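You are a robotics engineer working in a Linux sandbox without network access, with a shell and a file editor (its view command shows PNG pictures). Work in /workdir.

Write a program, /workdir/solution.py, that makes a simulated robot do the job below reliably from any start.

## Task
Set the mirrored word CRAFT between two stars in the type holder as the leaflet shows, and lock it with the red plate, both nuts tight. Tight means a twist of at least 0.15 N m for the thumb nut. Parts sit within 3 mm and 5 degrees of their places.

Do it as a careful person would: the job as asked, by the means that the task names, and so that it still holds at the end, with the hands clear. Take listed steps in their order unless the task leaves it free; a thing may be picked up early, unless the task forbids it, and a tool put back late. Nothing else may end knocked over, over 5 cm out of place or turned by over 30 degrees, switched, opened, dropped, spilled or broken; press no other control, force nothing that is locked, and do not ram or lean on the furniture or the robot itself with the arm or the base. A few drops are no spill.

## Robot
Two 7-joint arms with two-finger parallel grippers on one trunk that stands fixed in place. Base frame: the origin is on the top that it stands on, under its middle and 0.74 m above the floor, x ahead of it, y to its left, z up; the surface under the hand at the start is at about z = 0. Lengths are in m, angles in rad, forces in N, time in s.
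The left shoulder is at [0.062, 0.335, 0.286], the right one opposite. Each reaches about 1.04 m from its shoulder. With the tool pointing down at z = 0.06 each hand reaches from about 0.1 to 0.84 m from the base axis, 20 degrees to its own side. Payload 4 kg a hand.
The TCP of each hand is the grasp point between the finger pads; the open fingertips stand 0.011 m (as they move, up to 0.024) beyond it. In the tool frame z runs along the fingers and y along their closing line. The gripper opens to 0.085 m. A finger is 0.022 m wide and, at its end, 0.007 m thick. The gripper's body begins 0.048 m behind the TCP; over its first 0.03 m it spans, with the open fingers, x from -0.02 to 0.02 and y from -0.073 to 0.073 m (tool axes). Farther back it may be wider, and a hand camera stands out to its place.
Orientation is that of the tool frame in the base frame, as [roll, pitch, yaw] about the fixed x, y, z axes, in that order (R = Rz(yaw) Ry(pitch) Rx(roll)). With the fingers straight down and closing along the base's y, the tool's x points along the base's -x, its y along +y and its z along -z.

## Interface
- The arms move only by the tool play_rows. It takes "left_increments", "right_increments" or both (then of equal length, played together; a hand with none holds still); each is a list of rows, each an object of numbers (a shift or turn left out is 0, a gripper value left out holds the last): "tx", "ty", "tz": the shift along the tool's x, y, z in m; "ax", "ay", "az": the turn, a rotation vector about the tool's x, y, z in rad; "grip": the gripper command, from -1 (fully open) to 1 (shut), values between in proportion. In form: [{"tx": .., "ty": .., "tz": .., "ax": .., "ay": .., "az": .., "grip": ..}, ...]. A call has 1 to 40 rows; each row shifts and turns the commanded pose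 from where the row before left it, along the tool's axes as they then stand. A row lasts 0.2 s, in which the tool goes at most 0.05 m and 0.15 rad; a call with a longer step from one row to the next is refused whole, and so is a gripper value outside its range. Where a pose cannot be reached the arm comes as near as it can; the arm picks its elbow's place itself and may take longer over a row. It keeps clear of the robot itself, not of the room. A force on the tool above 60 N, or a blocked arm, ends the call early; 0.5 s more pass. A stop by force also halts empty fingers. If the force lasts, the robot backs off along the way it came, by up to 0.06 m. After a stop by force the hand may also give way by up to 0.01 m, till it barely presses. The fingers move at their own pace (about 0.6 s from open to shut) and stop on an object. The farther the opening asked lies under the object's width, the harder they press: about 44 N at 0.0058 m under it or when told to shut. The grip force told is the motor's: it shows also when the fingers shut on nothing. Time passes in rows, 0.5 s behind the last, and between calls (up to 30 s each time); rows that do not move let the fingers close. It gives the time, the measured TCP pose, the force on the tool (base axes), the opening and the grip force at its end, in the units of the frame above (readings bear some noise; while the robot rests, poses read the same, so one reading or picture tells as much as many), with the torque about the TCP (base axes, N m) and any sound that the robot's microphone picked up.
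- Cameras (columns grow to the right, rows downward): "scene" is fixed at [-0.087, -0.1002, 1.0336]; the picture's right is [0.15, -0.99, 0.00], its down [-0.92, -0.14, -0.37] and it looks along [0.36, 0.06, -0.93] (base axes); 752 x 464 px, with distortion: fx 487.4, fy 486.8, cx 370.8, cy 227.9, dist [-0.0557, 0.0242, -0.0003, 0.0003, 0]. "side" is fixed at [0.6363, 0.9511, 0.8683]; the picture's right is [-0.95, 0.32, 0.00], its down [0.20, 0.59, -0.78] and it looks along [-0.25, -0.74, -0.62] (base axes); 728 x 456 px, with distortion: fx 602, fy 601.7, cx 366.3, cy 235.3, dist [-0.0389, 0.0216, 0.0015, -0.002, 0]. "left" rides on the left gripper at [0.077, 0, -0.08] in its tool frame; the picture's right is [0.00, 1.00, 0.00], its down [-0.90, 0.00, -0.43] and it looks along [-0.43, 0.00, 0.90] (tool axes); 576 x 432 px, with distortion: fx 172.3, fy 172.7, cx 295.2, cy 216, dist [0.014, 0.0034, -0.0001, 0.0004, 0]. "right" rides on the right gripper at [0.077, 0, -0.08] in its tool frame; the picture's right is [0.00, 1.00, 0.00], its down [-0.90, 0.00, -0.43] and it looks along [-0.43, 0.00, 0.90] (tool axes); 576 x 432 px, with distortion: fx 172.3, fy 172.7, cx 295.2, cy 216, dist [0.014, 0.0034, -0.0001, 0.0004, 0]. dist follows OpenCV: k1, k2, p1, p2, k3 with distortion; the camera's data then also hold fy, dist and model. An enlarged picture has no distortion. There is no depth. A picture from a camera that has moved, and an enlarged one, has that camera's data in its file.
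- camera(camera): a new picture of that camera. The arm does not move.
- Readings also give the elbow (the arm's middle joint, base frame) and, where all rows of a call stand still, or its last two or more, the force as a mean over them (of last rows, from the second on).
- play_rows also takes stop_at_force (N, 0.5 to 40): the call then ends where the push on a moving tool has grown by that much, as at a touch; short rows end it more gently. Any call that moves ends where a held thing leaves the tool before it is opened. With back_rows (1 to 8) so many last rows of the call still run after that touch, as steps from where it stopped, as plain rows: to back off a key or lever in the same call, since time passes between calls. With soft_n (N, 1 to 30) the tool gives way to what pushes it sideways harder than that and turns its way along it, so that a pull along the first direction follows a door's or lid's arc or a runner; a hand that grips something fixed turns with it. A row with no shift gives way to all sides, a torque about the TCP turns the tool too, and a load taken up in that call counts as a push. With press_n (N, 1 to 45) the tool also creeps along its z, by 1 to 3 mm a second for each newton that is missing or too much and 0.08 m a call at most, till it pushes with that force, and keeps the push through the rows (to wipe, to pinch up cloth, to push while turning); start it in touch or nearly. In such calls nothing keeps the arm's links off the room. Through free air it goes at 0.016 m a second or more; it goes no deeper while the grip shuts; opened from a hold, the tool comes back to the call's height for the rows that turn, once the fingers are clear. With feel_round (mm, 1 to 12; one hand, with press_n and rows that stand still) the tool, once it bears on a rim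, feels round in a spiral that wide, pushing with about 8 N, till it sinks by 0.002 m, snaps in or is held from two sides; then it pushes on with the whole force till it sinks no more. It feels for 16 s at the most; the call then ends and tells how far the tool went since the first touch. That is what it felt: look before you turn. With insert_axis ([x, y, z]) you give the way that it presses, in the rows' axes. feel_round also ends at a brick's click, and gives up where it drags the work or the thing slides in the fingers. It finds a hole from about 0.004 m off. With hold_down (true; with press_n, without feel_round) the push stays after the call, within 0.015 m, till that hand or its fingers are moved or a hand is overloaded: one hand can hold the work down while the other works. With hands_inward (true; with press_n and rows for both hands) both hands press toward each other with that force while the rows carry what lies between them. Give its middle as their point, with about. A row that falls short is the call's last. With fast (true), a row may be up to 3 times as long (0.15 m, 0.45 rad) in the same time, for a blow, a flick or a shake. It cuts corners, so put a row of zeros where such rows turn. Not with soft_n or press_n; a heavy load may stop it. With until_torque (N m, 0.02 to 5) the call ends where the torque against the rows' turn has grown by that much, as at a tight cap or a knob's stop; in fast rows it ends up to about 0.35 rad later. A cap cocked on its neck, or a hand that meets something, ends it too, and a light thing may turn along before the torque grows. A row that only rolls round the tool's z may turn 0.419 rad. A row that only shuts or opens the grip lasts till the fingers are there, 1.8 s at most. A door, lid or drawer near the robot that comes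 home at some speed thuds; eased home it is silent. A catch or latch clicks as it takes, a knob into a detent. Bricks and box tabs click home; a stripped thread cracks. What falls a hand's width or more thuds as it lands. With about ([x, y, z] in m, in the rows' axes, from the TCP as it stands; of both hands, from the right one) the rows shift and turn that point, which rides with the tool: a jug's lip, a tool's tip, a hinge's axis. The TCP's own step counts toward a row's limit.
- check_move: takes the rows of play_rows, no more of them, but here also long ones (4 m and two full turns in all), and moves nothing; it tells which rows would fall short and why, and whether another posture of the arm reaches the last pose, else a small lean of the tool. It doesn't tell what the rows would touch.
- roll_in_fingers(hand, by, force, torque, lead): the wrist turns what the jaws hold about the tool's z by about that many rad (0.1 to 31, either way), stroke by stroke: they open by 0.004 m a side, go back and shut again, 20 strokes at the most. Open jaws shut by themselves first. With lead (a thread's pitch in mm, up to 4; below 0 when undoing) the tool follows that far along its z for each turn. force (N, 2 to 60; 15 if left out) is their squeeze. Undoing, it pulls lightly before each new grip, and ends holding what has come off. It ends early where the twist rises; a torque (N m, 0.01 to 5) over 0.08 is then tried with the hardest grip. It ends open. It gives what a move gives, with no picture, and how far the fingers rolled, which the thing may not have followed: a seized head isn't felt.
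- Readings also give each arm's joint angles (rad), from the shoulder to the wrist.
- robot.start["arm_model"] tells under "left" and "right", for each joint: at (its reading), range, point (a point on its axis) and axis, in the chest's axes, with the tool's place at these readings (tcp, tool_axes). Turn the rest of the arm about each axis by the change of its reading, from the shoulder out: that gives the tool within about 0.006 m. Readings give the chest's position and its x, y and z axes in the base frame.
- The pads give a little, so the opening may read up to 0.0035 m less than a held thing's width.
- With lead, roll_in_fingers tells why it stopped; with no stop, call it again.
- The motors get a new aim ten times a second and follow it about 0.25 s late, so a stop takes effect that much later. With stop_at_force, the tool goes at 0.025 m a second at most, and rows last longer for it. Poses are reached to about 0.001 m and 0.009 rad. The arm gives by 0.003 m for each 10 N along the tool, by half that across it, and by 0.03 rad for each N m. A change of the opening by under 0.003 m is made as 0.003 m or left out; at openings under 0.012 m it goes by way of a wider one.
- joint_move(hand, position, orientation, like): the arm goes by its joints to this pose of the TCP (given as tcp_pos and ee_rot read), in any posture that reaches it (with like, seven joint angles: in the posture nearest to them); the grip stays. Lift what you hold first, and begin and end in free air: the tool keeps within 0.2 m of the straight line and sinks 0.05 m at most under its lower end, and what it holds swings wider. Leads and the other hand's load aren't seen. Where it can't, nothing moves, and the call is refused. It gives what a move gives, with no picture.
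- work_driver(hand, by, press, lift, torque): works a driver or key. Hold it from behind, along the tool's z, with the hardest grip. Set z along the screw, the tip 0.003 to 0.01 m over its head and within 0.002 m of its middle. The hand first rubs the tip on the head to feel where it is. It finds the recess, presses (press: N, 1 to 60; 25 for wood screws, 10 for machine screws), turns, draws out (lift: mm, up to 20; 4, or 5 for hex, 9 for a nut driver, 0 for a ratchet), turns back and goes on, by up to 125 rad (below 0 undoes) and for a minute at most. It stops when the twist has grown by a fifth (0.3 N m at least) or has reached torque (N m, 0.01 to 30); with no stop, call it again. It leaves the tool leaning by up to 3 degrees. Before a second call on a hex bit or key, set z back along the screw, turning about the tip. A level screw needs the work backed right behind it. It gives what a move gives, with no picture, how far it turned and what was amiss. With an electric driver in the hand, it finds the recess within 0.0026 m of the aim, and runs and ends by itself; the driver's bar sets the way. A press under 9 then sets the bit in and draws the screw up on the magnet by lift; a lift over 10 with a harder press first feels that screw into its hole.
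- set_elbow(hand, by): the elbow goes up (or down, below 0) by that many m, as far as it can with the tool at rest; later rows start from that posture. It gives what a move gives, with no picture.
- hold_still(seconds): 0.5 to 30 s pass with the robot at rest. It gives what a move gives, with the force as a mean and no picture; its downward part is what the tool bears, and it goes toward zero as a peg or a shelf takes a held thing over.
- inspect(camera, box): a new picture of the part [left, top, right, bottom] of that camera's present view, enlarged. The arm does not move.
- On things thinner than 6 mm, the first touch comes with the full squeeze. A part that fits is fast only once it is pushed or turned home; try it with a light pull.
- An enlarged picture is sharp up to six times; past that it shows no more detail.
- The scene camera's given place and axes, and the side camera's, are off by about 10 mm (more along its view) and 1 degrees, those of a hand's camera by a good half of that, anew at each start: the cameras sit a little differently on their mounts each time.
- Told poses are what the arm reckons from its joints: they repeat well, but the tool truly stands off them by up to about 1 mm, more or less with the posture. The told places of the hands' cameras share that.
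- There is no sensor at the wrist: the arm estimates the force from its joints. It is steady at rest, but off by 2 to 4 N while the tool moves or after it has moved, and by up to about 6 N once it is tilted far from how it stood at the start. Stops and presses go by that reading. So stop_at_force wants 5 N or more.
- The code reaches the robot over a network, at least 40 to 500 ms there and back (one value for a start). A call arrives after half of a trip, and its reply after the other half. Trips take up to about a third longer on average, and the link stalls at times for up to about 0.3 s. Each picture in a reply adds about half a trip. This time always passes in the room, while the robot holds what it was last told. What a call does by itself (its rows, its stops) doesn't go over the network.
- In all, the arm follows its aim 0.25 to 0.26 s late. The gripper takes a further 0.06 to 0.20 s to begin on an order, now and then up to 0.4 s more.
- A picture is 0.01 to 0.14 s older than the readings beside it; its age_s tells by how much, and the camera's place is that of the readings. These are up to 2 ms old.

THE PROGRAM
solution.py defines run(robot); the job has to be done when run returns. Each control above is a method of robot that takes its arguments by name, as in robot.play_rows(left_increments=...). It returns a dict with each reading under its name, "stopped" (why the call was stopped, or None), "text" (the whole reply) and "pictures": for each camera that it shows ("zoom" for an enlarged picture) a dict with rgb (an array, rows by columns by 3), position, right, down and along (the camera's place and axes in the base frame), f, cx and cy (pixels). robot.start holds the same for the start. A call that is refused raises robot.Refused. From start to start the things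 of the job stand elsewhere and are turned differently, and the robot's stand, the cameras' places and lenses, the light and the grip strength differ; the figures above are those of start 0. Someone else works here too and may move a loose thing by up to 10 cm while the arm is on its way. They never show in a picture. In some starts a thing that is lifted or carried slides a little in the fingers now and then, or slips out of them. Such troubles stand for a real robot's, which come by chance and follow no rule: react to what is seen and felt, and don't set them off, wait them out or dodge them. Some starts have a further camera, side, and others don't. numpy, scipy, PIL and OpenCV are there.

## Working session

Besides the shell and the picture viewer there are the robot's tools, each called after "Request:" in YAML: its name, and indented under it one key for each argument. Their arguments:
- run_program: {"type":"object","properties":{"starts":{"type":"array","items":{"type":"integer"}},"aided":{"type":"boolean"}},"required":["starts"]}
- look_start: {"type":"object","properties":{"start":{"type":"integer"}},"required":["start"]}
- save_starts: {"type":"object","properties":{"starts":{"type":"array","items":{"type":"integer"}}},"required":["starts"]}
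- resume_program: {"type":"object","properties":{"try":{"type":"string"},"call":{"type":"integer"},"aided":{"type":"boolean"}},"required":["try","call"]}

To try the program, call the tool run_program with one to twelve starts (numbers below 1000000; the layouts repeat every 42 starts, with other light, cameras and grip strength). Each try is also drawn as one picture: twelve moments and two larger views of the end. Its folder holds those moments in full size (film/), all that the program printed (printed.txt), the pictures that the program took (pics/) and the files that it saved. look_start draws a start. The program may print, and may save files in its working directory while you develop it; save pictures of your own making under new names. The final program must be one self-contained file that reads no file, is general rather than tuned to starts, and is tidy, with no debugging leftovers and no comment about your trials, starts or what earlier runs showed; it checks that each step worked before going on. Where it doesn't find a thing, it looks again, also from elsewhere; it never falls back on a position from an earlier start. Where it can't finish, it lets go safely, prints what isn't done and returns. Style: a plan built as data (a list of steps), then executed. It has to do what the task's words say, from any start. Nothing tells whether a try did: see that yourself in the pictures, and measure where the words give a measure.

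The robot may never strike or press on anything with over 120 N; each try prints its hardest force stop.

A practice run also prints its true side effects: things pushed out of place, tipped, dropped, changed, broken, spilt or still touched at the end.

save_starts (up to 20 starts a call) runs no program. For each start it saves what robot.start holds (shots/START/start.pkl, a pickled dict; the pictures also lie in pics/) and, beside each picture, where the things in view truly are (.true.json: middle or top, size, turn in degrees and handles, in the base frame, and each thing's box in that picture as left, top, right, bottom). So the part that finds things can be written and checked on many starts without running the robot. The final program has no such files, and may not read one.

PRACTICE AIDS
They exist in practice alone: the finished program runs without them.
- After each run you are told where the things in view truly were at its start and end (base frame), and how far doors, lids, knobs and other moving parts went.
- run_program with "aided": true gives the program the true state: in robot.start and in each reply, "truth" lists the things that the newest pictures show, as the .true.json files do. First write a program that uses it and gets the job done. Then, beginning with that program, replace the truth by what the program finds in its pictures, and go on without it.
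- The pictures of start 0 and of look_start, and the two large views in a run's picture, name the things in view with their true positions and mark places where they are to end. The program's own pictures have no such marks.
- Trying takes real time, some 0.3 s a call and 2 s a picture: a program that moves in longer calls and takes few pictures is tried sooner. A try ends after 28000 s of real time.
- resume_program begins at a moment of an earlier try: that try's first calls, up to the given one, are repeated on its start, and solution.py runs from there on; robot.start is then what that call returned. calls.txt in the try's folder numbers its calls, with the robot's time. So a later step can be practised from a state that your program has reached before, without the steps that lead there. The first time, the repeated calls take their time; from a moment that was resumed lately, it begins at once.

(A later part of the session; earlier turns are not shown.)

```bash
cd /workdir; mkdir -p dev; cat > dev/summ.py <<'E'
import json,pickle,numpy as np,glob
def truth(s):
    out=[]
    for c in ['scene','side','left','right']:
        try: t=json.load(open(f'/workdir/shots/{s}/pics/000_{c}.true.json'))['things']
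        except: continue
        for x in t:
            if not any(x['name']==y['name'] and x['centre']==y['centre'] for y in out): out.append(x)
    return out
if __name__=='__main__':
  for s in range(46):
    d=pickle.load(open(f'shots/{s}/start.pkl','rb'))
    T=truth(s)
    print('==',s,list(d['pictures']), 'L',d['left_tcp_pos'],'R',d['right_tcp_pos'], 'scene',d['pictures']['scene']['position'],d['pictures']['scene']['f'],d['pictures']['scene']['rgb'].shape, d['pictures']['left']['f'], d['pictures']['left']['rgb'].shape)
    print('   ',' | '.join(f"{x['name'].replace(' type block','').replace('letter ','')} {x['centre'][0]:.2f},{x['centre'][1]:.2f} {x['yaw']:.0f}"+(f" z{x['centre'][2]}" if x['name']=='type holder' else '') for x in T))
E
python3 dev/summ.py
```

```text
== 0 ['scene', 'right', 'left', 'side'] L [0.5405, 0.0533, 0.3063] R [0.443, -0.4299, 0.3184] scene [-0.087  -0.1002  1.0336] 487.4 (464, 752, 3) 172.3 (432, 576, 3)
    type holder 0.24,-0.09 -173 z0.019 | star 0.34,0.11 58 | t 0.28,0.05 -157 | f 0.33,0.29 39 | a 0.34,0.03 11 | r 0.36,0.36 128 | c 0.17,0.00 -129 | star 0.21,0.17 -134 | keeper plate 0.34,-0.31 -107 | thumb nut 0.15,-0.18 -32 | thumb nut 0.20,-0.26 -55 | leaflet 0.59,0.03 -88 | plate rest 0.34,-0.31 -107 | l 0.34,0.22 -87 | eraser 0.67,-0.55 -104 | k 0.27,0.16 -93
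== 1 ['scene', 'right', 'left', 'side'] L [0.4155, 0.6271, 0.2976] R [0.3749, 0.0312, 0.2759] scene [-0.0037  0.1201  1.0628] 543.6 (464, 752, 3) 172.3 (432, 576, 3)
    type holder 0.34,0.09 -88 z0.019 | star 0.47,0.26 -19 | t 0.24,0.14 65 | f 0.09,0.13 -167 | a 0.23,0.48 -158 | r 0.37,0.52 -140 | c 0.17,0.36 -74 | star 0.22,0.43 160 | keeper plate 0.42,-0.09 -91 | thumb nut 0.25,0.10 110 | thumb nut 0.17,-0.15 -68 | plate rest 0.42,-0.09 -91 | leaflet 0.64,0.21 -105 | l 0.39,0.37 -87 | k 0.32,0.31 -93
== 2 ['scene', 'right', 'left', 'side'] L [0.373, -0.0452, 0.2812] R [0.4704, -0.5871, 0.2487] scene [ 0.0659 -0.1224  1.0521] 555.9 (464, 752, 3) 172.3 (432, 576, 3)
    type holder 0.33,-0.17 -93 z0.019 | star 0.37,0.26 -172 | t 0.33,0.04 70 | f 0.18,-0.13 -24 | a 0.21,-0.28 8 | r 0.41,-0.04 32 | c 0.26,-0.09 -178 | star 0.24,0.02 71 | keeper plate 0.43,-0.31 -91 | thumb nut 0.22,-0.23 102 | thumb nut 0.19,-0.34 -124 | k 0.32,0.11 -93 | leaflet 0.64,-0.09 -74 | l 0.39,0.17 -87 | eraser 0.72,-0.60 -104 | plate rest 0.43,-0.31 -91
== 3 ['scene', 'right', 'left', 'side'] L [0.4564, 0.2957, 0.2585] R [0.4533, -0.0749, 0.3311] scene [0.1091 0.2081 0.9697] 401.0 (464, 752, 3) 172.3 (432, 576, 3)
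    type holder 0.27,0.04 -90 z0.019 | star 0.17,0.37 -159 | t 0.43,0.12 -178 | f 0.42,0.23 -160 | a 0.14,0.04 -19 | r 0.07,0.07 -74 | c 0.22,0.27 -85 | star 0.35,0.08 178 | keeper plate 0.38,-0.08 -107 | thumb nut 0.19,-0.00 -84 | thumb nut 0.29,-0.22 -80 | leaflet 0.59,0.13 -99 | l 0.34,0.37 -87 | k 0.27,0.31 -93 | plate rest 0.38,-0.08 -107
== 4 ['scene', 'right', 'left', 'side'] L [0.4042, 0.2202, 0.2768] R [0.4434, -0.1214, 0.2532] scene [ 0.0785 -0.0795  1.0318] 593.0 (464, 752, 3) 172.3 (432, 576, 3)
    type holder 0.28,-0.05 -86 z0.019 | star 0.36,0.08 -166 | t 0.44,0.28 115 | f 0.36,-0.02 -5 | a 0.06,0.13 75 | r 0.12,0.02 -175 | c 0.12,0.26 88 | star 0.21,0.19 76 | keeper plate 0.41,-0.18 -106 | thumb nut 0.09,-0.10 -96 | thumb nut 0.19,-0.12 -117 | leaflet 0.62,-0.02 -81 | plate rest 0.41,-0.18 -106 | l 0.34,0.27 -87 | k 0.27,0.21 -93
== 5 ['scene', 'right', 'left', 'side'] L [0.4355, 0.1474, 0.2821] R [0.4307, -0.162, 0.2756] scene [0.659  0.193  0.9707] 554.2 (464, 752, 3) 172.3 (432, 576, 3)
    type holder 0.43,-0.02 -179 z0.019 | star 0.47,-0.10 82 | t 0.69,-0.07 81 | f 0.80,-0.14 50 | a 0.75,0.06 -62 | r 0.57,-0.08 -123 | c 0.53,-0.14 62 | star 0.54,0.25 -35 | keeper plate 0.30,-0.13 -170 | thumb nut 0.48,0.06 7 | thumb nut 0.24,0.17 177 | plate rest 0.30,-0.13 -170 | leaflet 0.64,-0.36 -171 | k 0.71,-0.02 177 | l 0.77,-0.09 -177
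== 6 ['scene', 'right', 'left', 'side'] L [0.4345, 0.1512, 0.3427] R [0.4878, -0.2403, 0.3149] scene [ 0.3377 -0.1742  1.0978] 593.0 (464, 752, 3) 172.3 (432, 576, 3)
    type holder 0.52,0.01 -6 z0.019 | star 0.46,-0.10 85 | t 0.20,0.15 -169 | f 0.53,0.13 110 | a 0.46,-0.15 32 | r 0.37,0.19 -31 | c 0.41,-0.23 8 | star 0.16,0.21 154 | keeper plate 0.77,0.12 11 | thumb nut 0.59,-0.12 98 | thumb nut 0.71,-0.15 36 | leaflet 0.38,0.37 -2 | k 0.29,0.02 -3 | l 0.23,0.09 3
== 7 ['scene', 'right', 'left', 'side'] L [0.4581, 0.2914, 0.2742] R [0.4473, -0.1077, 0.2995] scene [0.2059 0.056  1.0019] 494.7 (464, 752, 3) 172.3 (432, 576, 3)
    type holder 0.33,-0.00 -87 z0.019 | star 0.17,0.24 87 | t 0.53,0.35 -93 | f 0.21,0.05 -55 | a 0.53,0.13 152 | r 0.50,0.24 90 | c 0.41,0.17 0 | star 0.48,0.37 -45 | keeper plate 0.46,-0.12 -74 | thumb nut 0.13,-0.02 97 | thumb nut 0.12,-0.08 -121 | l 0.39,0.32 -87 | plate rest 0.46,-0.12 -74 | k 0.32,0.26 -93 | leaflet 0.69,0.14 -93
== 8 ['scene', 'right', 'left', 'side'] L [0.4203, 0.1867, 0.35] R [0.4326, -0.1569, 0.2687] scene [0.7634 0.4982 1.3359] 563.7 (464, 752, 3) 172.3 (432, 576, 3)
    type holder 0.47,-0.02 87 z0.019 | star 0.60,-0.01 -128 | t 0.81,-0.14 -77 | f 0.80,0.11 -133 | a 0.60,0.10 -126 | r 0.72,0.10 165 | c 0.77,0.22 92 | star 0.63,-0.15 -122 | keeper plate 0.30,-0.11 -160 | thumb nut 0.33,0.12 176 | thumb nut 0.33,0.18 46 | leaflet 0.43,-0.35 179 | plate rest 0.30,-0.11 -160 | k 0.71,-0.02 177 | l 0.77,-0.09 -177
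== 9 ['scene', 'right', 'left', 'side'] L [0.4518, 0.085, 0.2946] R [0.3947, -0.3739, 0.3315] scene [0.0495 0.0943 1.0203] 561.3 (464, 752, 3) 172.3 (432, 576, 3)
    type holder 0.33,-0.19 -96 z0.019 | star 0.29,0.03 -65 | t 0.57,0.27 107 | f 0.15,0.14 7 | a 0.35,0.05 19 | r 0.21,0.08 -133 | c 0.25,-0.09 -102 | star 0.26,0.18 -75 | keeper plate 0.46,-0.27 -85 | thumb nut 0.24,-0.26 14 | thumb nut 0.19,-0.34 -66 | leaflet 0.64,0.00 -97 | l 0.39,0.17 -87 | k 0.32,0.11 -93 | plate rest 0.46,-0.27 -85
== 10 ['scene', 'right', 'left', 'side'] L [0.4341, 0.1509, 0.2933] R [0.4754, -0.2628, 0.3084] scene [-0.1504 -0.155   1.3313] 593.0 (464, 752, 3) 172.3 (432, 576, 3)
    type holder 0.32,-0.11 -88 z0.019 | star 0.48,0.05 153 | t 0.29,0.19 106 | f 0.23,0.21 -87 | a 0.18,0.08 128 | r 0.11,0.25 -55 | c 0.34,0.13 -170 | star 0.47,0.40 73 | keeper plate 0.46,-0.18 -65 | thumb nut 0.18,-0.03 123 | thumb nut 0.24,-0.22 -84 | leaflet 0.61,0.20 -88 | plate rest 0.46,-0.18 -65 | k 0.32,0.26 -93 | l 0.39,0.32 -87 | eraser 0.72,-0.45 -104
== 11 ['scene', 'right', 'left', 'side'] L [0.4485, 0.1012, 0.2883] R [0.4715, -0.2693, 0.316] scene [ 0.3417 -0.2292  1.0262] 480.1 (464, 752, 3) 172.3 (432, 576, 3)
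    type holder 0.33,-0.16 -88 z0.019 | star 0.24,-0.12 -140 | t 0.54,0.20 -79 | f 0.15,0.07 143 | a 0.45,0.00 -174 | r 0.18,-0.13 63 | c 0.34,0.24 -117 | star 0.19,0.02 -68 | keeper plate 0.43,-0.32 -90 | thumb nut 0.23,-0.19 -92 | thumb nut 0.20,-0.24 -51 | l 0.39,0.17 -87 | k 0.32,0.11 -93 | leaflet 0.59,-0.10 -93 | plate rest 0.43,-0.32 -90
== 12 ['scene', 'right', 'left', 'side'] L [0.4949, 0.2246, 0.2987] R [0.4419, -0.127, 0.2912] scene [0.3698 0.1574 1.0323] 553.4 (464, 752, 3) 172.3 (432, 576, 3)
    type holder 0.46,-0.01 -180 z0.019 | star 0.52,-0.14 -152 | t 0.70,-0.06 87 | f 0.49,0.13 122 | a 0.65,0.18 -169 | r 0.62,-0.15 20 | c 0.59,0.18 116 | star 0.64,-0.07 165 | keeper plate 0.25,-0.14 179 | thumb nut 0.29,0.11 -151 | thumb nut 0.25,0.05 -67 | leaflet 0.47,-0.35 -180 | plate rest 0.25,-0.14 179 | k 0.71,-0.02 177 | l 0.77,-0.09 -177
== 13 ['scene', 'right', 'left', 'side'] L [0.4907, 0.3902, 0.3239] R [0.457, -0.0514, 0.2681] scene [-0.0394 -0.0834  1.0567] 526.3 (464, 752, 3) 172.3 (432, 576, 3)
    type holder 0.31,0.02 -15 z0.019 | star 0.36,0.22 143 | t 0.35,0.15 -81 | f 0.23,0.35 71 | a 0.37,0.45 -148 | r 0.13,0.24 -40 | c 0.20,0.22 -18 | star 0.10,0.17 52 | keeper plate 0.42,-0.23 -101 | thumb nut 0.27,-0.16 86 | thumb nut 0.12,-0.22 -31 | leaflet 0.62,0.11 -93 | plate rest 0.42,-0.23 -101 | l 0.34,0.27 -87 | k 0.27,0.21 -93
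== 14 ['scene', 'right', 'left', 'side'] L [0.4884, 0.5177, 0.2909] R [0.3748, -0.0263, 0.2778] scene [0.0407 0.0222 1.028 ] 489.5 (464, 752, 3) 172.3 (432, 576, 3)
    type holder 0.30,0.03 -87 z0.019 | star 0.54,0.34 111 | t 0.28,0.42 130 | f 0.23,0.17 35 | a 0.46,0.31 151 | r 0.18,0.15 -152 | c 0.20,0.33 111 | star 0.39,0.17 -121 | keeper plate 0.42,-0.10 -88 | thumb nut 0.13,-0.02 -61 | thumb nut 0.27,-0.18 -75 | plate rest 0.42,-0.10 -88 | leaflet 0.64,0.05 -100 | l 0.39,0.37 -87 | k 0.32,0.31 -93
== 15 ['scene', 'right', 'left', 'side'] L [0.4985, 0.2159, 0.2833] R [0.4395, -0.134, 0.2454] scene [0.7784 0.0779 0.9732] 593.0 (464, 752, 3) 172.3 (432, 576, 3)
    type holder 0.41,-0.02 -178 z0.019 | star 0.55,-0.10 58 | t 0.41,-0.12 12 | f 0.72,-0.16 -144 | a 0.60,0.12 76 | r 0.55,-0.18 -158 | c 0.41,0.09 104 | star 0.64,-0.11 120 | keeper plate 0.27,-0.18 179 | thumb nut 0.36,0.08 114 | thumb nut 0.30,0.18 -141 | leaflet 0.52,-0.37 170 | plate rest 0.27,-0.18 179 | k 0.71,-0.02 177 | l 0.77,-0.09 -177
== 16 ['scene', 'right', 'left', 'side'] L [0.4943, 0.2258, 0.2542] R [0.4393, -0.1362, 0.2803] scene [ 0.8108 -0.1604  1.03  ] 487.7 (464, 752, 3) 172.3 (432, 576, 3)
    type holder 0.70,0.03 6 z0.019 | star 0.54,-0.04 75 | t 0.32,0.04 -75 | f 0.37,0.17 -166 | a 0.42,0.11 34 | r 0.44,-0.01 -173 | c 0.32,-0.15 -153 | star 0.55,-0.13 86 | keeper plate 0.74,0.14 4 | thumb nut 0.61,-0.09 97 | thumb nut 0.93,-0.01 -14 | leaflet 0.60,0.34 4 | k 0.39,0.02 -3 | l 0.33,0.09 3 | plate rest 0.74,0.14 4
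== 17 ['scene', 'right', 'left', 'side'] L [0.4384, 0.1376, 0.345] R [0.5175, -0.2661, 0.2554] scene [0.626  0.1641 1.0558] 386.3 (464, 752, 3) 172.3 (432, 576, 3)
    type holder 0.47,0.03 97 z0.019 | star 0.70,-0.17 -37 | t 0.62,0.10 97 | f 0.64,-0.18 -71 | a 0.60,0.03 -135 | r 0.58,-0.09 132 | c 0.82,-0.04 -136 | star 0.72,0.21 76 | keeper plate 0.22,-0.07 -179 | thumb nut 0.27,0.04 160 | thumb nut 0.34,0.02 53 | leaflet 0.63,-0.35 173 | l 0.77,-0.09 -177 | k 0.71,-0.02 177 | plate rest 0.22,-0.07 -179
== 18 ['scene', 'right', 'left', 'side'] L [0.4882, 0.2399, 0.2509] R [0.4379, -0.1409, 0.2773] scene [-0.0046  0.151   1.0499] 445.7 (464, 752, 3) 172.3 (432, 576, 3)
    type holder 0.28,0.01 -99 z0.019 | star 0.46,0.22 -59 | t 0.46,0.28 80 | f 0.32,0.36 146 | a 0.42,0.08 108 | r 0.16,0.03 -74 | c 0.14,0.26 -159 | star 0.20,0.33 -38 | keeper plate 0.41,-0.20 -104 | thumb nut 0.09,-0.08 -77 | thumb nut 0.24,-0.21 -60 | leaflet 0.63,0.22 -84 | plate rest 0.41,-0.20 -104 | l 0.34,0.32 -87 | k 0.27,0.26 -93
== 19 ['scene', 'right', 'left', 'side'] L [0.4265, 0.1713, 0.2572] R [0.4303, -0.1641, 0.2621] scene [0.7466 0.2041 1.0422] 417.6 (464, 752, 3) 172.3 (432, 576, 3)
    type holder 0.45,-0.04 178 z0.019 | star 0.70,-0.08 161 | t 0.76,-0.16 -18 | f 0.75,-0.23 113 | a 0.47,-0.11 -104 | r 0.43,0.06 30 | c 0.75,0.16 -138 | star 0.87,0.15 95 | keeper plate 0.39,-0.22 178 | thumb nut 0.44,0.10 90 | thumb nut 0.32,0.18 -153 | plate rest 0.39,-0.22 178 | leaflet 0.52,-0.41 180 | k 0.71,-0.02 177 | l 0.77,-0.09 -177
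== 20 ['scene', 'right', 'left', 'side'] L [0.5466, 0.5288, 0.2396] R [0.3751, 0.0166, 0.286] scene [0.0296 0.0602 1.0239] 593.0 (464, 752, 3) 172.3 (432, 576, 3)
    type holder 0.29,0.09 -89 z0.019 | star 0.14,0.01 123 | t 0.40,0.47 88 | f 0.13,0.13 -78 | a 0.44,0.27 121 | r 0.42,0.18 58 | c 0.44,0.12 -65 | star 0.36,0.26 34 | keeper plate 0.41,-0.10 -75 | thumb nut 0.08,0.03 -20 | thumb nut 0.22,-0.03 -96 | plate rest 0.41,-0.10 -75 | leaflet 0.61,0.24 -79 | l 0.34,0.37 -87 | k 0.27,0.31 -93
== 21 ['scene', 'right', 'left', 'side'] L [0.4471, 0.1049, 0.2609] R [0.4254, -0.3391, 0.3133] scene [ 0.0711 -0.1974  0.9561] 548.4 (464, 752, 3) 172.3 (432, 576, 3)
    type holder 0.33,-0.15 -97 z0.019 | star 0.12,-0.11 -135 | t 0.43,0.21 47 | f 0.21,0.19 139 | a 0.11,0.09 -49 | r 0.53,-0.26 -139 | c 0.45,-0.08 -105 | star 0.45,0.06 -133 | keeper plate 0.44,-0.29 -86 | thumb nut 0.34,-0.37 -147 | thumb nut 0.18,-0.31 -82 | l 0.39,0.17 -87 | k 0.32,0.11 -93 | leaflet 0.67,0.04 -89 | plate rest 0.44,-0.29 -86
== 22 ['scene', 'right', 'left', 'side'] L [0.4393, 0.1364, 0.3321] R [0.4199, -0.1882, 0.3433] scene [ 0.0555 -0.0662  1.0118] 571.8 (464, 752, 3) 172.3 (432, 576, 3)
    type holder 0.34,-0.10 -86 z0.019 | star 0.36,0.40 97 | t 0.48,0.28 15 | f 0.48,0.20 -8 | a 0.25,-0.01 168 | r 0.29,0.29 -133 | c 0.39,0.17 165 | star 0.46,0.10 -26 | keeper plate 0.47,-0.18 -57 | thumb nut 0.26,-0.08 -141 | thumb nut 0.22,-0.20 -69 | leaflet 0.67,0.07 -88 | plate rest 0.47,-0.18 -57 | k 0.32,0.21 -93 | l 0.39,0.27 -87
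== 23 ['scene', 'right', 'left', 'side'] L [0.4114, 0.2047, 0.3206] R [0.4223, -0.1828, 0.3315] scene [0.4791 0.2392 1.0323] 496.8 (464, 752, 3) 172.3 (432, 576, 3)
    type holder 0.39,-0.03 -179 z0.019 | star 0.64,-0.14 -107 | t 0.49,0.10 -165 | f 0.69,0.24 103 | a 0.63,-0.05 33 | r 0.63,0.17 176 | c 0.81,0.09 -174 | star 0.54,0.21 169 | keeper plate 0.24,-0.15 -179 | thumb nut 0.34,0.18 94 | thumb nut 0.23,0.03 171 | leaflet 0.46,-0.35 -174 | plate rest 0.24,-0.15 -179
== 24 ['scene', 'right', 'left', 'side'] L [0.4243, 0.1783, 0.2625] R [0.4812, -0.253, 0.2969] scene [ 0.2131 -0.0236  1.0943] 524.3 (464, 752, 3) 172.3 (432, 576, 3)
    type holder 0.27,-0.06 -86 z0.019 | star 0.32,0.19 -115 | t 0.36,0.04 -168 | f 0.39,0.25 51 | a 0.21,0.27 -71 | r 0.48,0.43 -43 | c 0.18,0.04 -13 | star 0.15,0.14 156 | keeper plate 0.39,-0.20 -88 | thumb nut 0.13,-0.09 -82 | thumb nut 0.19,-0.19 158 | leaflet 0.58,0.14 -98 | l 0.34,0.32 -87 | k 0.27,0.26 -93 | plate rest 0.39,-0.20 -88 | eraser 0.67,-0.45 -104
== 25 ['scene', 'right', 'left', 'side'] L [0.4266, 0.1718, 0.3039] R [0.4834, -0.2483, 0.2853] scene [ 0.3834 -0.0029  1.0476] 483.0 (464, 752, 3) 172.3 (432, 576, 3)
    type holder 0.34,-0.03 -90 z0.019 | star 0.42,-0.01 -123 | t 0.51,0.17 130 | f 0.24,0.00 -26 | a 0.41,0.15 -35 | r 0.32,0.41 -21 | c 0.45,0.07 141 | star 0.23,0.13 -114 | keeper plate 0.46,-0.19 -101 | thumb nut 0.20,-0.08 -94 | thumb nut 0.22,-0.17 37 | plate rest 0.46,-0.19 -101 | l 0.39,0.27 -87 | k 0.32,0.21 -93 | leaflet 0.66,0.07 -96 | eraser 0.72,-0.50 -104
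== 26 ['scene', 'right', 'left', 'side'] L [0.4179, 0.1916, 0.2849] R [0.4352, -0.148, 0.2504] scene [0.7209 0.2316 1.0165] 401.3 (464, 752, 3) 172.3 (432, 576, 3)
    type holder 0.50,-0.03 174 z0.019 | star 0.38,0.14 100 | t 0.75,0.10 -117 | f 0.75,0.20 -156 | a 0.56,0.09 175 | r 0.72,-0.10 -52 | c 0.65,0.21 -79 | star 0.68,0.15 -123 | keeper plate 0.29,-0.13 180 | thumb nut 0.48,0.17 14 | thumb nut 0.21,0.01 23 | plate rest 0.29,-0.13 180 | leaflet 0.61,-0.36 -172 | k 0.71,-0.02 177 | l 0.77,-0.09 -177
== 27 ['scene', 'right', 'left', 'side'] L [0.4356, 0.1482, 0.2806] R [0.49, -0.2361, 0.2595] scene [ 0.0347 -0.0845  0.9647] 593.0 (464, 752, 3) 172.3 (432, 576, 3)
    type holder 0.33,-0.04 -92 z0.019 | star 0.21,0.23 -109 | t 0.59,0.26 60 | f 0.21,-0.07 173 | a 0.26,0.21 96 | r 0.26,-0.10 -60 | c 0.40,-0.04 37 | star 0.10,0.22 155 | keeper plate 0.43,-0.22 -90 | thumb nut 0.21,-0.13 -154 | thumb nut 0.28,-0.28 -85 | plate rest 0.43,-0.22 -90 | l 0.39,0.27 -87 | k 0.32,0.21 -93 | leaflet 0.62,-0.00 -82 | eraser 0.72,-0.50 -104
== 28 ['scene', 'right', 'left', 'side'] L [0.4273, 0.1703, 0.3242] R [0.3963, -0.2335, 0.2945] scene [0.6397 0.0762 1.0489] 544.4 (464, 752, 3) 172.3 (432, 576, 3)
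    type holder 0.48,-0.01 -178 z0.019 | star 0.83,0.03 -107 | t 0.48,0.14 -40 | f 0.43,0.22 17 | a 0.47,-0.14 -60 | r 0.56,-0.10 177 | c 0.65,-0.19 46 | star 0.72,-0.14 85 | keeper plate 0.32,-0.13 155 | thumb nut 0.32,0.08 86 | thumb nut 0.36,0.17 -146 | leaflet 0.51,-0.38 -172 | plate rest 0.32,-0.13 155
== 29 ['scene', 'right', 'left', 'side'] L [0.4522, 0.0831, 0.2748] R [0.4853, -0.2452, 0.2426] scene [ 0.0866 -0.0481  1.0229] 580.1 (464, 752, 3) 172.3 (432, 576, 3)
    type holder 0.33,-0.11 -92 z0.019 | star 0.18,-0.14 -113 | t 0.44,0.32 178 | f 0.25,0.30 -120 | a 0.50,-0.09 154 | r 0.18,0.08 153 | c 0.30,0.12 -108 | star 0.53,0.08 -9 | keeper plate 0.47,-0.24 -120 | thumb nut 0.24,-0.10 102 | thumb nut 0.16,-0.29 -69 | plate rest 0.47,-0.24 -120 | leaflet 0.68,-0.09 -87 | l 0.39,0.22 -87 | k 0.32,0.16 -93
== 30 ['scene', 'right', 'left', 'side'] L [0.4691, 0.2749, 0.3115] R [0.439, -0.1368, 0.3169] scene [0.023  0.0717 1.0816] 452.2 (464, 752, 3) 172.3 (432, 576, 3)
    type holder 0.28,-0.04 -91 z0.019 | star 0.26,0.20 -138 | t 0.33,0.18 147 | f 0.35,0.06 -141 | a 0.21,0.36 -106 | r 0.23,0.43 -90 | c 0.09,0.09 7 | star 0.17,0.41 102 | keeper plate 0.40,-0.16 -98 | thumb nut 0.14,-0.10 -97 | thumb nut 0.11,-0.21 85 | leaflet 0.58,0.09 -97 | plate rest 0.40,-0.16 -98 | l 0.34,0.32 -87 | k 0.27,0.26 -93
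== 31 ['scene', 'right', 'left', 'side'] L [0.4883, 0.3847, 0.3412] R [0.3685, -0.0733, 0.3227] scene [ 0.0435 -0.0151  1.0876] 498.9 (464, 752, 3) 172.3 (432, 576, 3)
    type holder 0.28,0.04 -90 z0.019 | star 0.31,0.51 105 | t 0.41,0.26 4 | f 0.39,0.36 48 | a 0.37,0.19 -78 | r 0.08,0.06 -83 | c 0.18,0.07 99 | star 0.12,0.26 150 | keeper plate 0.41,-0.18 -107 | thumb nut 0.17,0.01 -6 | thumb nut 0.10,-0.11 86 | plate rest 0.41,-0.18 -107 | leaflet 0.61,0.17 -93 | l 0.34,0.32 -87 | k 0.27,0.26 -93
== 32 ['scene', 'right', 'left', 'side'] L [0.4535, 0.4328, 0.3436] R [0.3756, 0.0119, 0.3012] scene [4.000e-04 4.400e-03 9.919e-01] 482.8 (464, 752, 3) 172.3 (432, 576, 3)
    type holder 0.33,0.04 84 z0.019 | star 0.43,0.18 78 | t 0.22,0.42 -32 | f 0.19,0.23 18 | a 0.49,0.23 69 | r 0.34,0.44 125 | c 0.28,0.50 61 | star 0.33,0.26 170 | keeper plate 0.49,-0.01 -102 | thumb nut 0.16,0.06 -86 | thumb nut 0.20,-0.13 -115 | plate rest 0.49,-0.01 -102 | l 0.39,0.37 -87 | k 0.32,0.31 -93 | leaflet 0.69,0.07 -93
== 33 ['scene', 'right', 'left', 'side'] L [0.4391, 0.1368, 0.2624] R [0.489, -0.2376, 0.2806] scene [ 0.0607 -0.295   0.9707] 490.4 (464, 752, 3) 172.3 (432, 576, 3)
    type holder 0.23,-0.06 -90 z0.019 | star -0.04,0.18 -24 | t 0.18,0.36 29 | f 0.38,0.08 175 | a 0.12,-0.07 39 | r 0.12,0.22 -69 | c 0.10,0.05 154 | star 0.27,0.22 -19 | keeper plate 0.36,-0.15 -93 | thumb nut 0.13,-0.17 -14 | thumb nut 0.24,-0.31 -59 | leaflet 0.55,-0.03 -82 | plate rest 0.36,-0.15 -93 | l 0.29,0.27 -87 | k 0.22,0.21 -93 | eraser 0.62,-0.50 -104
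== 34 ['scene', 'right', 'left', 'side'] L [0.4607, 0.2875, 0.2685] R [0.4519, -0.0848, 0.3462] scene [-0.2019  0.1842  1.4344] 593.0 (464, 752, 3) 172.3 (432, 576, 3)
    type holder 0.29,-0.02 -93 z0.019 | star 0.19,0.08 81 | t 0.02,0.16 -149 | f 0.10,0.18 -81 | a 0.18,-0.04 105 | r 0.44,0.31 -37 | c 0.18,0.51 -19 | star 0.23,0.45 71 | keeper plate 0.38,-0.12 -88 | thumb nut 0.13,-0.05 67 | thumb nut 0.12,-0.21 36 | l 0.34,0.32 -87 | leaflet 0.55,-0.00 -94 | k 0.27,0.26 -93 | plate rest 0.38,-0.12 -88
== 35 ['scene', 'right', 'left', 'side'] L [0.403, 0.2215, 0.3366] R [0.4994, -0.2159, 0.3064] scene [ 0.0836 -0.2125  0.986 ] 549.0 (464, 752, 3) 172.3 (432, 576, 3)
    type holder 0.32,-0.06 -90 z0.019 | star 0.55,0.23 127 | t 0.47,0.26 178 | f 0.43,-0.01 99 | a 0.34,0.28 34 | r 0.19,0.03 -90 | c 0.26,-0.01 69 | star 0.51,0.39 -63 | keeper plate 0.46,-0.16 -56 | thumb nut 0.18,-0.13 61 | thumb nut 0.24,-0.29 -109 | plate rest 0.46,-0.16 -56 | l 0.39,0.27 -87 | k 0.32,0.21 -93 | leaflet 0.69,-0.03 -90
== 36 ['scene', 'right', 'left', 'side'] L [0.3764, 0.0051, 0.2689] R [0.4129, -0.4721, 0.3208] scene [-0.0103 -0.1523  1.0136] 529.9 (464, 752, 3) 172.3 (432, 576, 3)
    type holder 0.35,-0.14 -90 z0.019 | star 0.17,0.32 -134 | t 0.47,-0.00 -140 | f 0.29,0.07 130 | a 0.23,-0.11 -109 | r 0.18,-0.02 -146 | c 0.29,-0.03 75 | star 0.38,0.16 -63 | keeper plate 0.48,-0.26 -83 | thumb nut 0.13,-0.08 -28 | thumb nut 0.12,-0.28 138 | k 0.32,0.16 -93 | leaflet 0.65,0.07 -85 | l 0.39,0.22 -87 | plate rest 0.48,-0.26 -83 | eraser 0.72,-0.55 -104
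== 37 ['scene', 'right', 'left', 'side'] L [0.4962, 0.2218, 0.2775] R [0.4443, -0.1175, 0.2667] scene [0.0133 0.1245 0.9923] 498.9 (464, 752, 3) 172.3 (432, 576, 3)
    type holder 0.31,-0.08 -90 z0.019 | star 0.12,0.05 76 | t 0.28,0.32 -96 | f 0.34,0.16 118 | a 0.54,0.25 -127 | r 0.21,-0.06 21 | c 0.25,0.20 24 | star 0.40,0.04 -43 | keeper plate 0.42,-0.16 -85 | thumb nut 0.24,-0.16 -126 | thumb nut 0.14,-0.27 -116 | plate rest 0.42,-0.16 -85 | leaflet 0.65,-0.03 -104 | l 0.39,0.27 -87 | k 0.32,0.21 -93
== 38 ['scene', 'right', 'left', 'side'] L [0.5022, 0.2069, 0.2713] R [0.4855, -0.2443, 0.3219] scene [0.6188 0.2397 1.006 ] 454.1 (464, 752, 3) 172.3 (432, 576, 3)
    type holder 0.41,-0.03 176 z0.019 | star 0.73,-0.16 172 | t 0.55,0.12 -72 | f 0.58,0.06 -173 | a 0.65,0.09 129 | r 0.61,-0.15 -40 | c 0.76,0.00 109 | star 0.52,-0.16 64 | keeper plate 0.29,-0.13 178 | thumb nut 0.48,0.11 -154 | thumb nut 0.25,0.05 -165 | leaflet 0.44,-0.34 165 | plate rest 0.29,-0.13 178 | k 0.71,-0.02 177 | l 0.77,-0.09 -177
== 39 ['scene', 'right', 'left', 'side'] L [0.4522, 0.0844, 0.2739] R [0.4742, -0.3901, 0.3312] scene [0.0759 0.069  0.9521] 552.1 (464, 752, 3) 172.3 (432, 576, 3)
    type holder 0.34,-0.19 -94 z0.019 | star 0.22,-0.07 -126 | t 0.44,0.10 30 | f 0.27,0.09 95 | a 0.42,0.24 -175 | r 0.39,0.04 93 | c 0.45,-0.05 160 | star 0.20,-0.01 93 | keeper plate 0.47,-0.24 -97 | thumb nut 0.24,-0.28 8 | thumb nut 0.27,-0.43 -110 | l 0.39,0.17 -87 | k 0.32,0.11 -93 | leaflet 0.69,-0.04 -91 | plate rest 0.47,-0.24 -97
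== 40 ['scene', 'right', 'left', 'side'] L [0.4383, 0.1384, 0.258] R [0.4378, -0.141, 0.3093] scene [ 0.1686 -0.1089  1.072 ] 522.7 (464, 752, 3) 172.3 (432, 576, 3)
    type holder 0.36,-0.09 4 z0.019 | star 0.40,0.41 99 | t 0.45,0.23 -80 | f 0.41,0.03 -64 | a 0.24,0.32 104 | r 0.18,0.07 -83 | c 0.49,0.17 -52 | star 0.34,0.05 7 | keeper plate 0.35,-0.33 -59 | thumb nut 0.18,-0.16 57 | thumb nut 0.13,-0.22 -108 | l 0.39,0.22 -87 | k 0.32,0.16 -93 | leaflet 0.67,0.04 -93 | plate rest 0.35,-0.33 -59
== 41 ['scene', 'right', 'left', 'side'] L [0.4522, 0.3018, 0.2815] R [0.4533, -0.0775, 0.3084] scene [0.0088 0.043  1.0137] 489.8 (464, 752, 3) 172.3 (432, 576, 3)
    type holder 0.32,0.03 81 z0.019 | star 0.46,0.19 -84 | t 0.34,0.36 22 | f 0.14,0.11 162 | a 0.48,0.47 -151 | r 0.17,0.27 134 | c 0.22,0.07 92 | star 0.45,0.04 136 | keeper plate 0.46,-0.12 -90 | thumb nut 0.17,-0.03 -97 | thumb nut 0.14,-0.19 169 | l 0.39,0.32 -87 | k 0.32,0.26 -93 | plate rest 0.46,-0.12 -90 | leaflet 0.65,0.16 -102
== 42 ['scene', 'right', 'left', 'side'] L [0.4577, 0.0428, 0.2605] R [0.5203, -0.4331, 0.2908] scene [-0.0363 -0.1254  1.0933] 552.2 (464, 752, 3) 172.3 (432, 576, 3)
    type holder 0.24,-0.09 -173 z0.019 | star 0.34,0.11 58 | t 0.28,0.05 -157 | f 0.33,0.29 39 | a 0.34,0.03 11 | r 0.36,0.36 128 | c 0.17,0.00 -129 | star 0.21,0.17 -134 | keeper plate 0.34,-0.31 -107 | thumb nut 0.15,-0.18 -32 | thumb nut 0.20,-0.26 -55 | leaflet 0.59,0.03 -88 | l 0.34,0.22 -87 | k 0.27,0.16 -93 | eraser 0.67,-0.55 -104 | plate rest 0.34,-0.31 -107
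== 43 ['scene', 'right', 'left', 'side'] L [0.4856, 0.5151, 0.2797] R [0.3745, 0.0344, 0.3139] scene [ 0.0171 -0.0272  1.0119] 475.6 (464, 752, 3) 172.3 (432, 576, 3)
    type holder 0.34,0.09 -88 z0.019 | star 0.47,0.26 -19 | t 0.24,0.14 65 | f 0.09,0.13 -167 | a 0.23,0.48 -158 | r 0.37,0.52 -140 | c 0.17,0.36 -74 | star 0.23,0.43 160 | keeper plate 0.42,-0.09 -91 | thumb nut 0.25,0.10 110 | thumb nut 0.17,-0.15 -68 | l 0.39,0.37 -87 | plate rest 0.42,-0.09 -91 | k 0.32,0.31 -93 | leaflet 0.64,0.21 -105
== 44 ['scene', 'right', 'left', 'side'] L [0.5418, -0.0444, 0.2813] R [0.379, -0.499, 0.3229] scene [ 0.0362 -0.1893  0.9934] 526.6 (464, 752, 3) 172.3 (432, 576, 3)
    type holder 0.33,-0.17 -93 z0.019 | star 0.37,0.26 -172 | t 0.33,0.04 70 | f 0.18,-0.13 -24 | a 0.21,-0.28 8 | r 0.41,-0.04 32 | c 0.26,-0.09 -178 | star 0.24,0.02 71 | keeper plate 0.43,-0.31 -91 | thumb nut 0.22,-0.23 102 | thumb nut 0.19,-0.34 -124 | leaflet 0.64,-0.09 -74 | plate rest 0.43,-0.31 -91 | l 0.39,0.17 -87 | k 0.32,0.11 -93
== 45 ['scene', 'right', 'left', 'side'] L [0.3978, 0.2312, 0.3357] R [0.522, -0.1503, 0.2409] scene [-0.051   0.0416  0.9313] 593.0 (464, 752, 3) 172.3 (432, 576, 3)
    type holder 0.27,0.04 -90 z0.019 | star 0.17,0.37 -159 | t 0.43,0.12 -178 | f 0.42,0.23 -160 | a 0.14,0.04 -19 | r 0.07,0.07 -74 | c 0.22,0.27 -85 | star 0.35,0.08 178 | keeper plate 0.38,-0.08 -107 | thumb nut 0.19,-0.00 -84 | thumb nut 0.29,-0.22 -80 | plate rest 0.38,-0.08 -107 | leaflet 0.59,0.13 -99 | k 0.27,0.31 -93 | l 0.34,0.37 -87 | eraser 0.67,-0.40 -104
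```

```bash
cd /workdir; cat > dev/mont.py <<'E'
import sys,pickle,numpy as np,cv2
def mont(ims,cols):
    h=max(i.shape[0] for i in ims); w=max(i.shape[1] for i in ims)
    rows=(len(ims)+cols-1)//cols
    M=np.zeros((rows*h,cols*w,3),np.uint8)
    for k,i in enumerate(ims):
        M[k//cols*h:k//cols*h+i.shape[0],k%cols*w:k%cols*w+i.shape[1]]=i
    return M
if __name__=='__main__':
    ims=[]
    for s in sys.argv[3:]:
        d=pickle.load(open(f'/workdir/shots/{s}/start.pkl','rb'))
        i=d['pictures'][sys.argv[1]]['rgb'][:,:,::-1].copy()
        cv2.putText(i,s,(5,25),0,1,(0,255,255),2)
        ims.append(i)
    cv2.imwrite(sys.argv[2],mont(ims,2))
E
mkdir -p v; python3 dev/mont.py scene v/m1.png 5 6 8 16 19 33
cat > solution.py <<'E'
import numpy as np, cv2
def run(robot):
    r=robot.inspect(camera='scene',box=[255,20,475,170]); print(r['text']); print({k:(v.shape if k=='rgb' else v) for k,v in r['pictures']['zoom'].items()})
    for b in ([260,40,385,117],[330,40,455,117],[260,95,385,172],[340,95,465,172],[300,185,425,262],[200,170,325,247],[340,270,465,347],[430,190,555,267]):
        r=robot.inspect(camera='scene',box=b); print({k:(v.shape if k=='rgb' else v) for k,v in r['pictures']['zoom'].items()}, r.get('time'))
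    r=robot.inspect(camera='left',box=[260,0,356,72]); print(r['text']);print({k:(v.shape if k=='rgb' else v) for k,v in r['pictures']['zoom'].items()})
    r=robot.inspect(camera='side',box=[300,190,460,290])
    r=robot.camera(camera='left'); print(r)
    r=robot.play_rows(left_increments=[{'tz':-0.01}]); print(r['text'], r.keys(), r['pictures'].keys())
    print(dir(robot))
E
```

```text
(no output)
```

Request:
run_program:
  starts: [0]
  aided: true

```text
start 0: the program ran to its end; ended at 5 s after 13 calls; force stops 0; side effects: none; picture: runs/005_start0/film.png
truly, at the start (base frame, m): type holder middle [0.239, -0.086, 0.019], turned -173.0 degrees; star type block middle [0.339, 0.111, 0.014], turned 58.0 degrees; letter t type block middle [0.279, 0.048, 0.014], turned -157.0 degrees; letter f type block middle [0.327, 0.289, 0.014], turned 39.0 degrees; letter a type block middle [0.336, 0.032, 0.014], turned 11.0 degrees; letter r type block middle [0.364, 0.36, 0.014], turned 128.0 degrees; letter c type block middle [0.17, 0.001, 0.014], turned -129.0 degrees; star type block middle [0.206, 0.171, 0.014], turned -134.0 degrees; keeper plate middle [0.342, -0.312, 0.015], turned -107.0 degrees; thumb nut middle [0.15, -0.177, 0.006], turned -32.0 degrees; thumb nut middle [0.195, -0.255, 0.006], turned -55.0 degrees; leaflet middle [0.592, 0.034, 0.133], turned -88.0 degrees; plate rest middle [0.342, -0.312, 0.006], turned -107.0 degrees; letter l type block middle [0.34, 0.22, 0.014], turned -87.0 degrees; eraser middle [0.67, -0.55, 0.006], turned -104.0 degrees; letter k type block middle [0.27, 0.16, 0.014], turned -93.0 degrees
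truly, at the end (base frame, m): type holder middle [0.239, -0.086, 0.019], turned -173.0 degrees; star type block middle [0.339, 0.111, 0.014], turned 58.0 degrees; letter t type block middle [0.279, 0.048, 0.014], turned -157.0 degrees; letter f type block middle [0.327, 0.289, 0.014], turned 39.0 degrees; letter a type block middle [0.336, 0.032, 0.014], turned 11.0 degrees; letter r type block middle [0.364, 0.36, 0.014], turned 128.0 degrees; letter c type block middle [0.17, 0.001, 0.014], turned -129.0 degrees; star type block middle [0.206, 0.171, 0.014], turned -134.0 degrees; keeper plate middle [0.342, -0.312, 0.015], turned -107.0 degrees; thumb nut middle [0.15, -0.177, 0.006], turned -32.0 degrees; thumb nut middle [0.195, -0.255, 0.006], turned -55.0 degrees; leaflet middle [0.592, 0.034, 0.133], turned -88.0 degrees; plate rest middle [0.342, -0.312, 0.006], turned -107.0 degrees; letter l type block middle [0.34, 0.22, 0.014], turned -87.0 degrees; eraser middle [0.67, -0.55, 0.006], turned -104.0 degrees; letter k type block middle [0.27, 0.16, 0.014], turned -93.0 degrees
     ...,
        [255, 255, 229],
        [255, 255, 230],
        [255, 254, 228]],

       [[ 70,  52,  32],
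        [ 68,  51,  32],
        [ 61,  46,  29],
        ...,
        [254, 254, 229],
        [255, 254, 229],
        [255, 254, 229]],

       ...,

       [[170, 165, 151],
        [160, 155, 142],
        [127, 122, 112],
        ...,
        [ 47,  44,  40],
        [ 47,  44,  40],
        [ 46,  43,  40]],

       [[161, 157, 144],
        [129, 126, 115],
        [ 82,  79,  71],
        ...,
        [ 48,  45,  41],
        [ 47,  44,  40],
        [ 47,  45,  40]],

       [[132, 128, 117],
        [ 86,  84,  75],
        [ 50,  47,  41],
        ...,
        [ 47,  44,  40],
        [ 46,  43,  39],
        [ 46,  44,  38]]], shape=(432, 576, 3), dtype=uint8)}}}
time: 4.8
left_tcp_pos: [0.5405, 0.0523, 0.3163]
left_ee_rot: [-3.141, 0.0, 3.14]
left_wrist_force: [-2.0, -1.5, -1.8]
left_wrist_torque: [0.13, -0.32, -0.07]
left_grip_width: 0.0853
left_finger_force: 0.1
left_joint angles: [0.34, 0.642, -0.401, 0.967, 0.236, 1.573, 2.475]
left_elbow: [0.298, 0.252, 0.624]
right_tcp_pos: [0.4428, -0.43, 0.3184]
right_ee_rot: [-3.142, 0.0, -3.14]
right_wrist_force: [-0.1, 0.0, 0.1]
right_wrist_torque: [0.02, -0.01, -0.03]
right_grip_width: 0.0853
right_finger_force: 0.0
right_joint angles: [0.536, 0.305, 1.072, 1.606, -0.272, 1.393, -2.576]
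right_elbow: [0.1781, -0.27, 0.6851]
left joints allow a turn about the tool's z of: [0.698, -6.109]
chest position: [-0.0001, 0.0002, 0.2859]
chest axes: [[1.0, 0.0, 0.0], [0.0, 1.0, 0.0], [0.0, 0.0, 1.0]] dict_keys(['stopped', 'text', 'time', 'left_tcp_pos', 'left_ee_rot', 'left_wrist_force', 'left_wrist_torque', 'left_grip_width', 'left_finger_force', 'left_joint angles', 'left_elbow', 'right_tcp_pos', 'right_ee_rot', 'right_wrist_force', 'right_wrist_torque', 'right_grip_width', 'right_finger_force', 'right_joint angles', 'right_elbow', "left joints allow a turn about the tool's z of", 'chest position', 'chest axes', 'truth', 'pictures']) dict_keys([])
['Refused', '__class__', '__delattr__', '__dict__', '__dir__', '__doc__', '__eq__', '__firstlineno__', '__format__', '__ge__', '__getattr__', '__getattribute__', '__getstate__', '__gt__', '__hash__', '__init__', '__init_subclass__', '__le__', '__lt__', '__module__', '__ne__', '__new__', '__reduce__', '__reduce_ex__', '__repr__', '__setattr__', '__sizeof__', '__static_attributes__', '__str__', '__subclasshook__', '__weakref__', '_answer', '_n', 'start']
```

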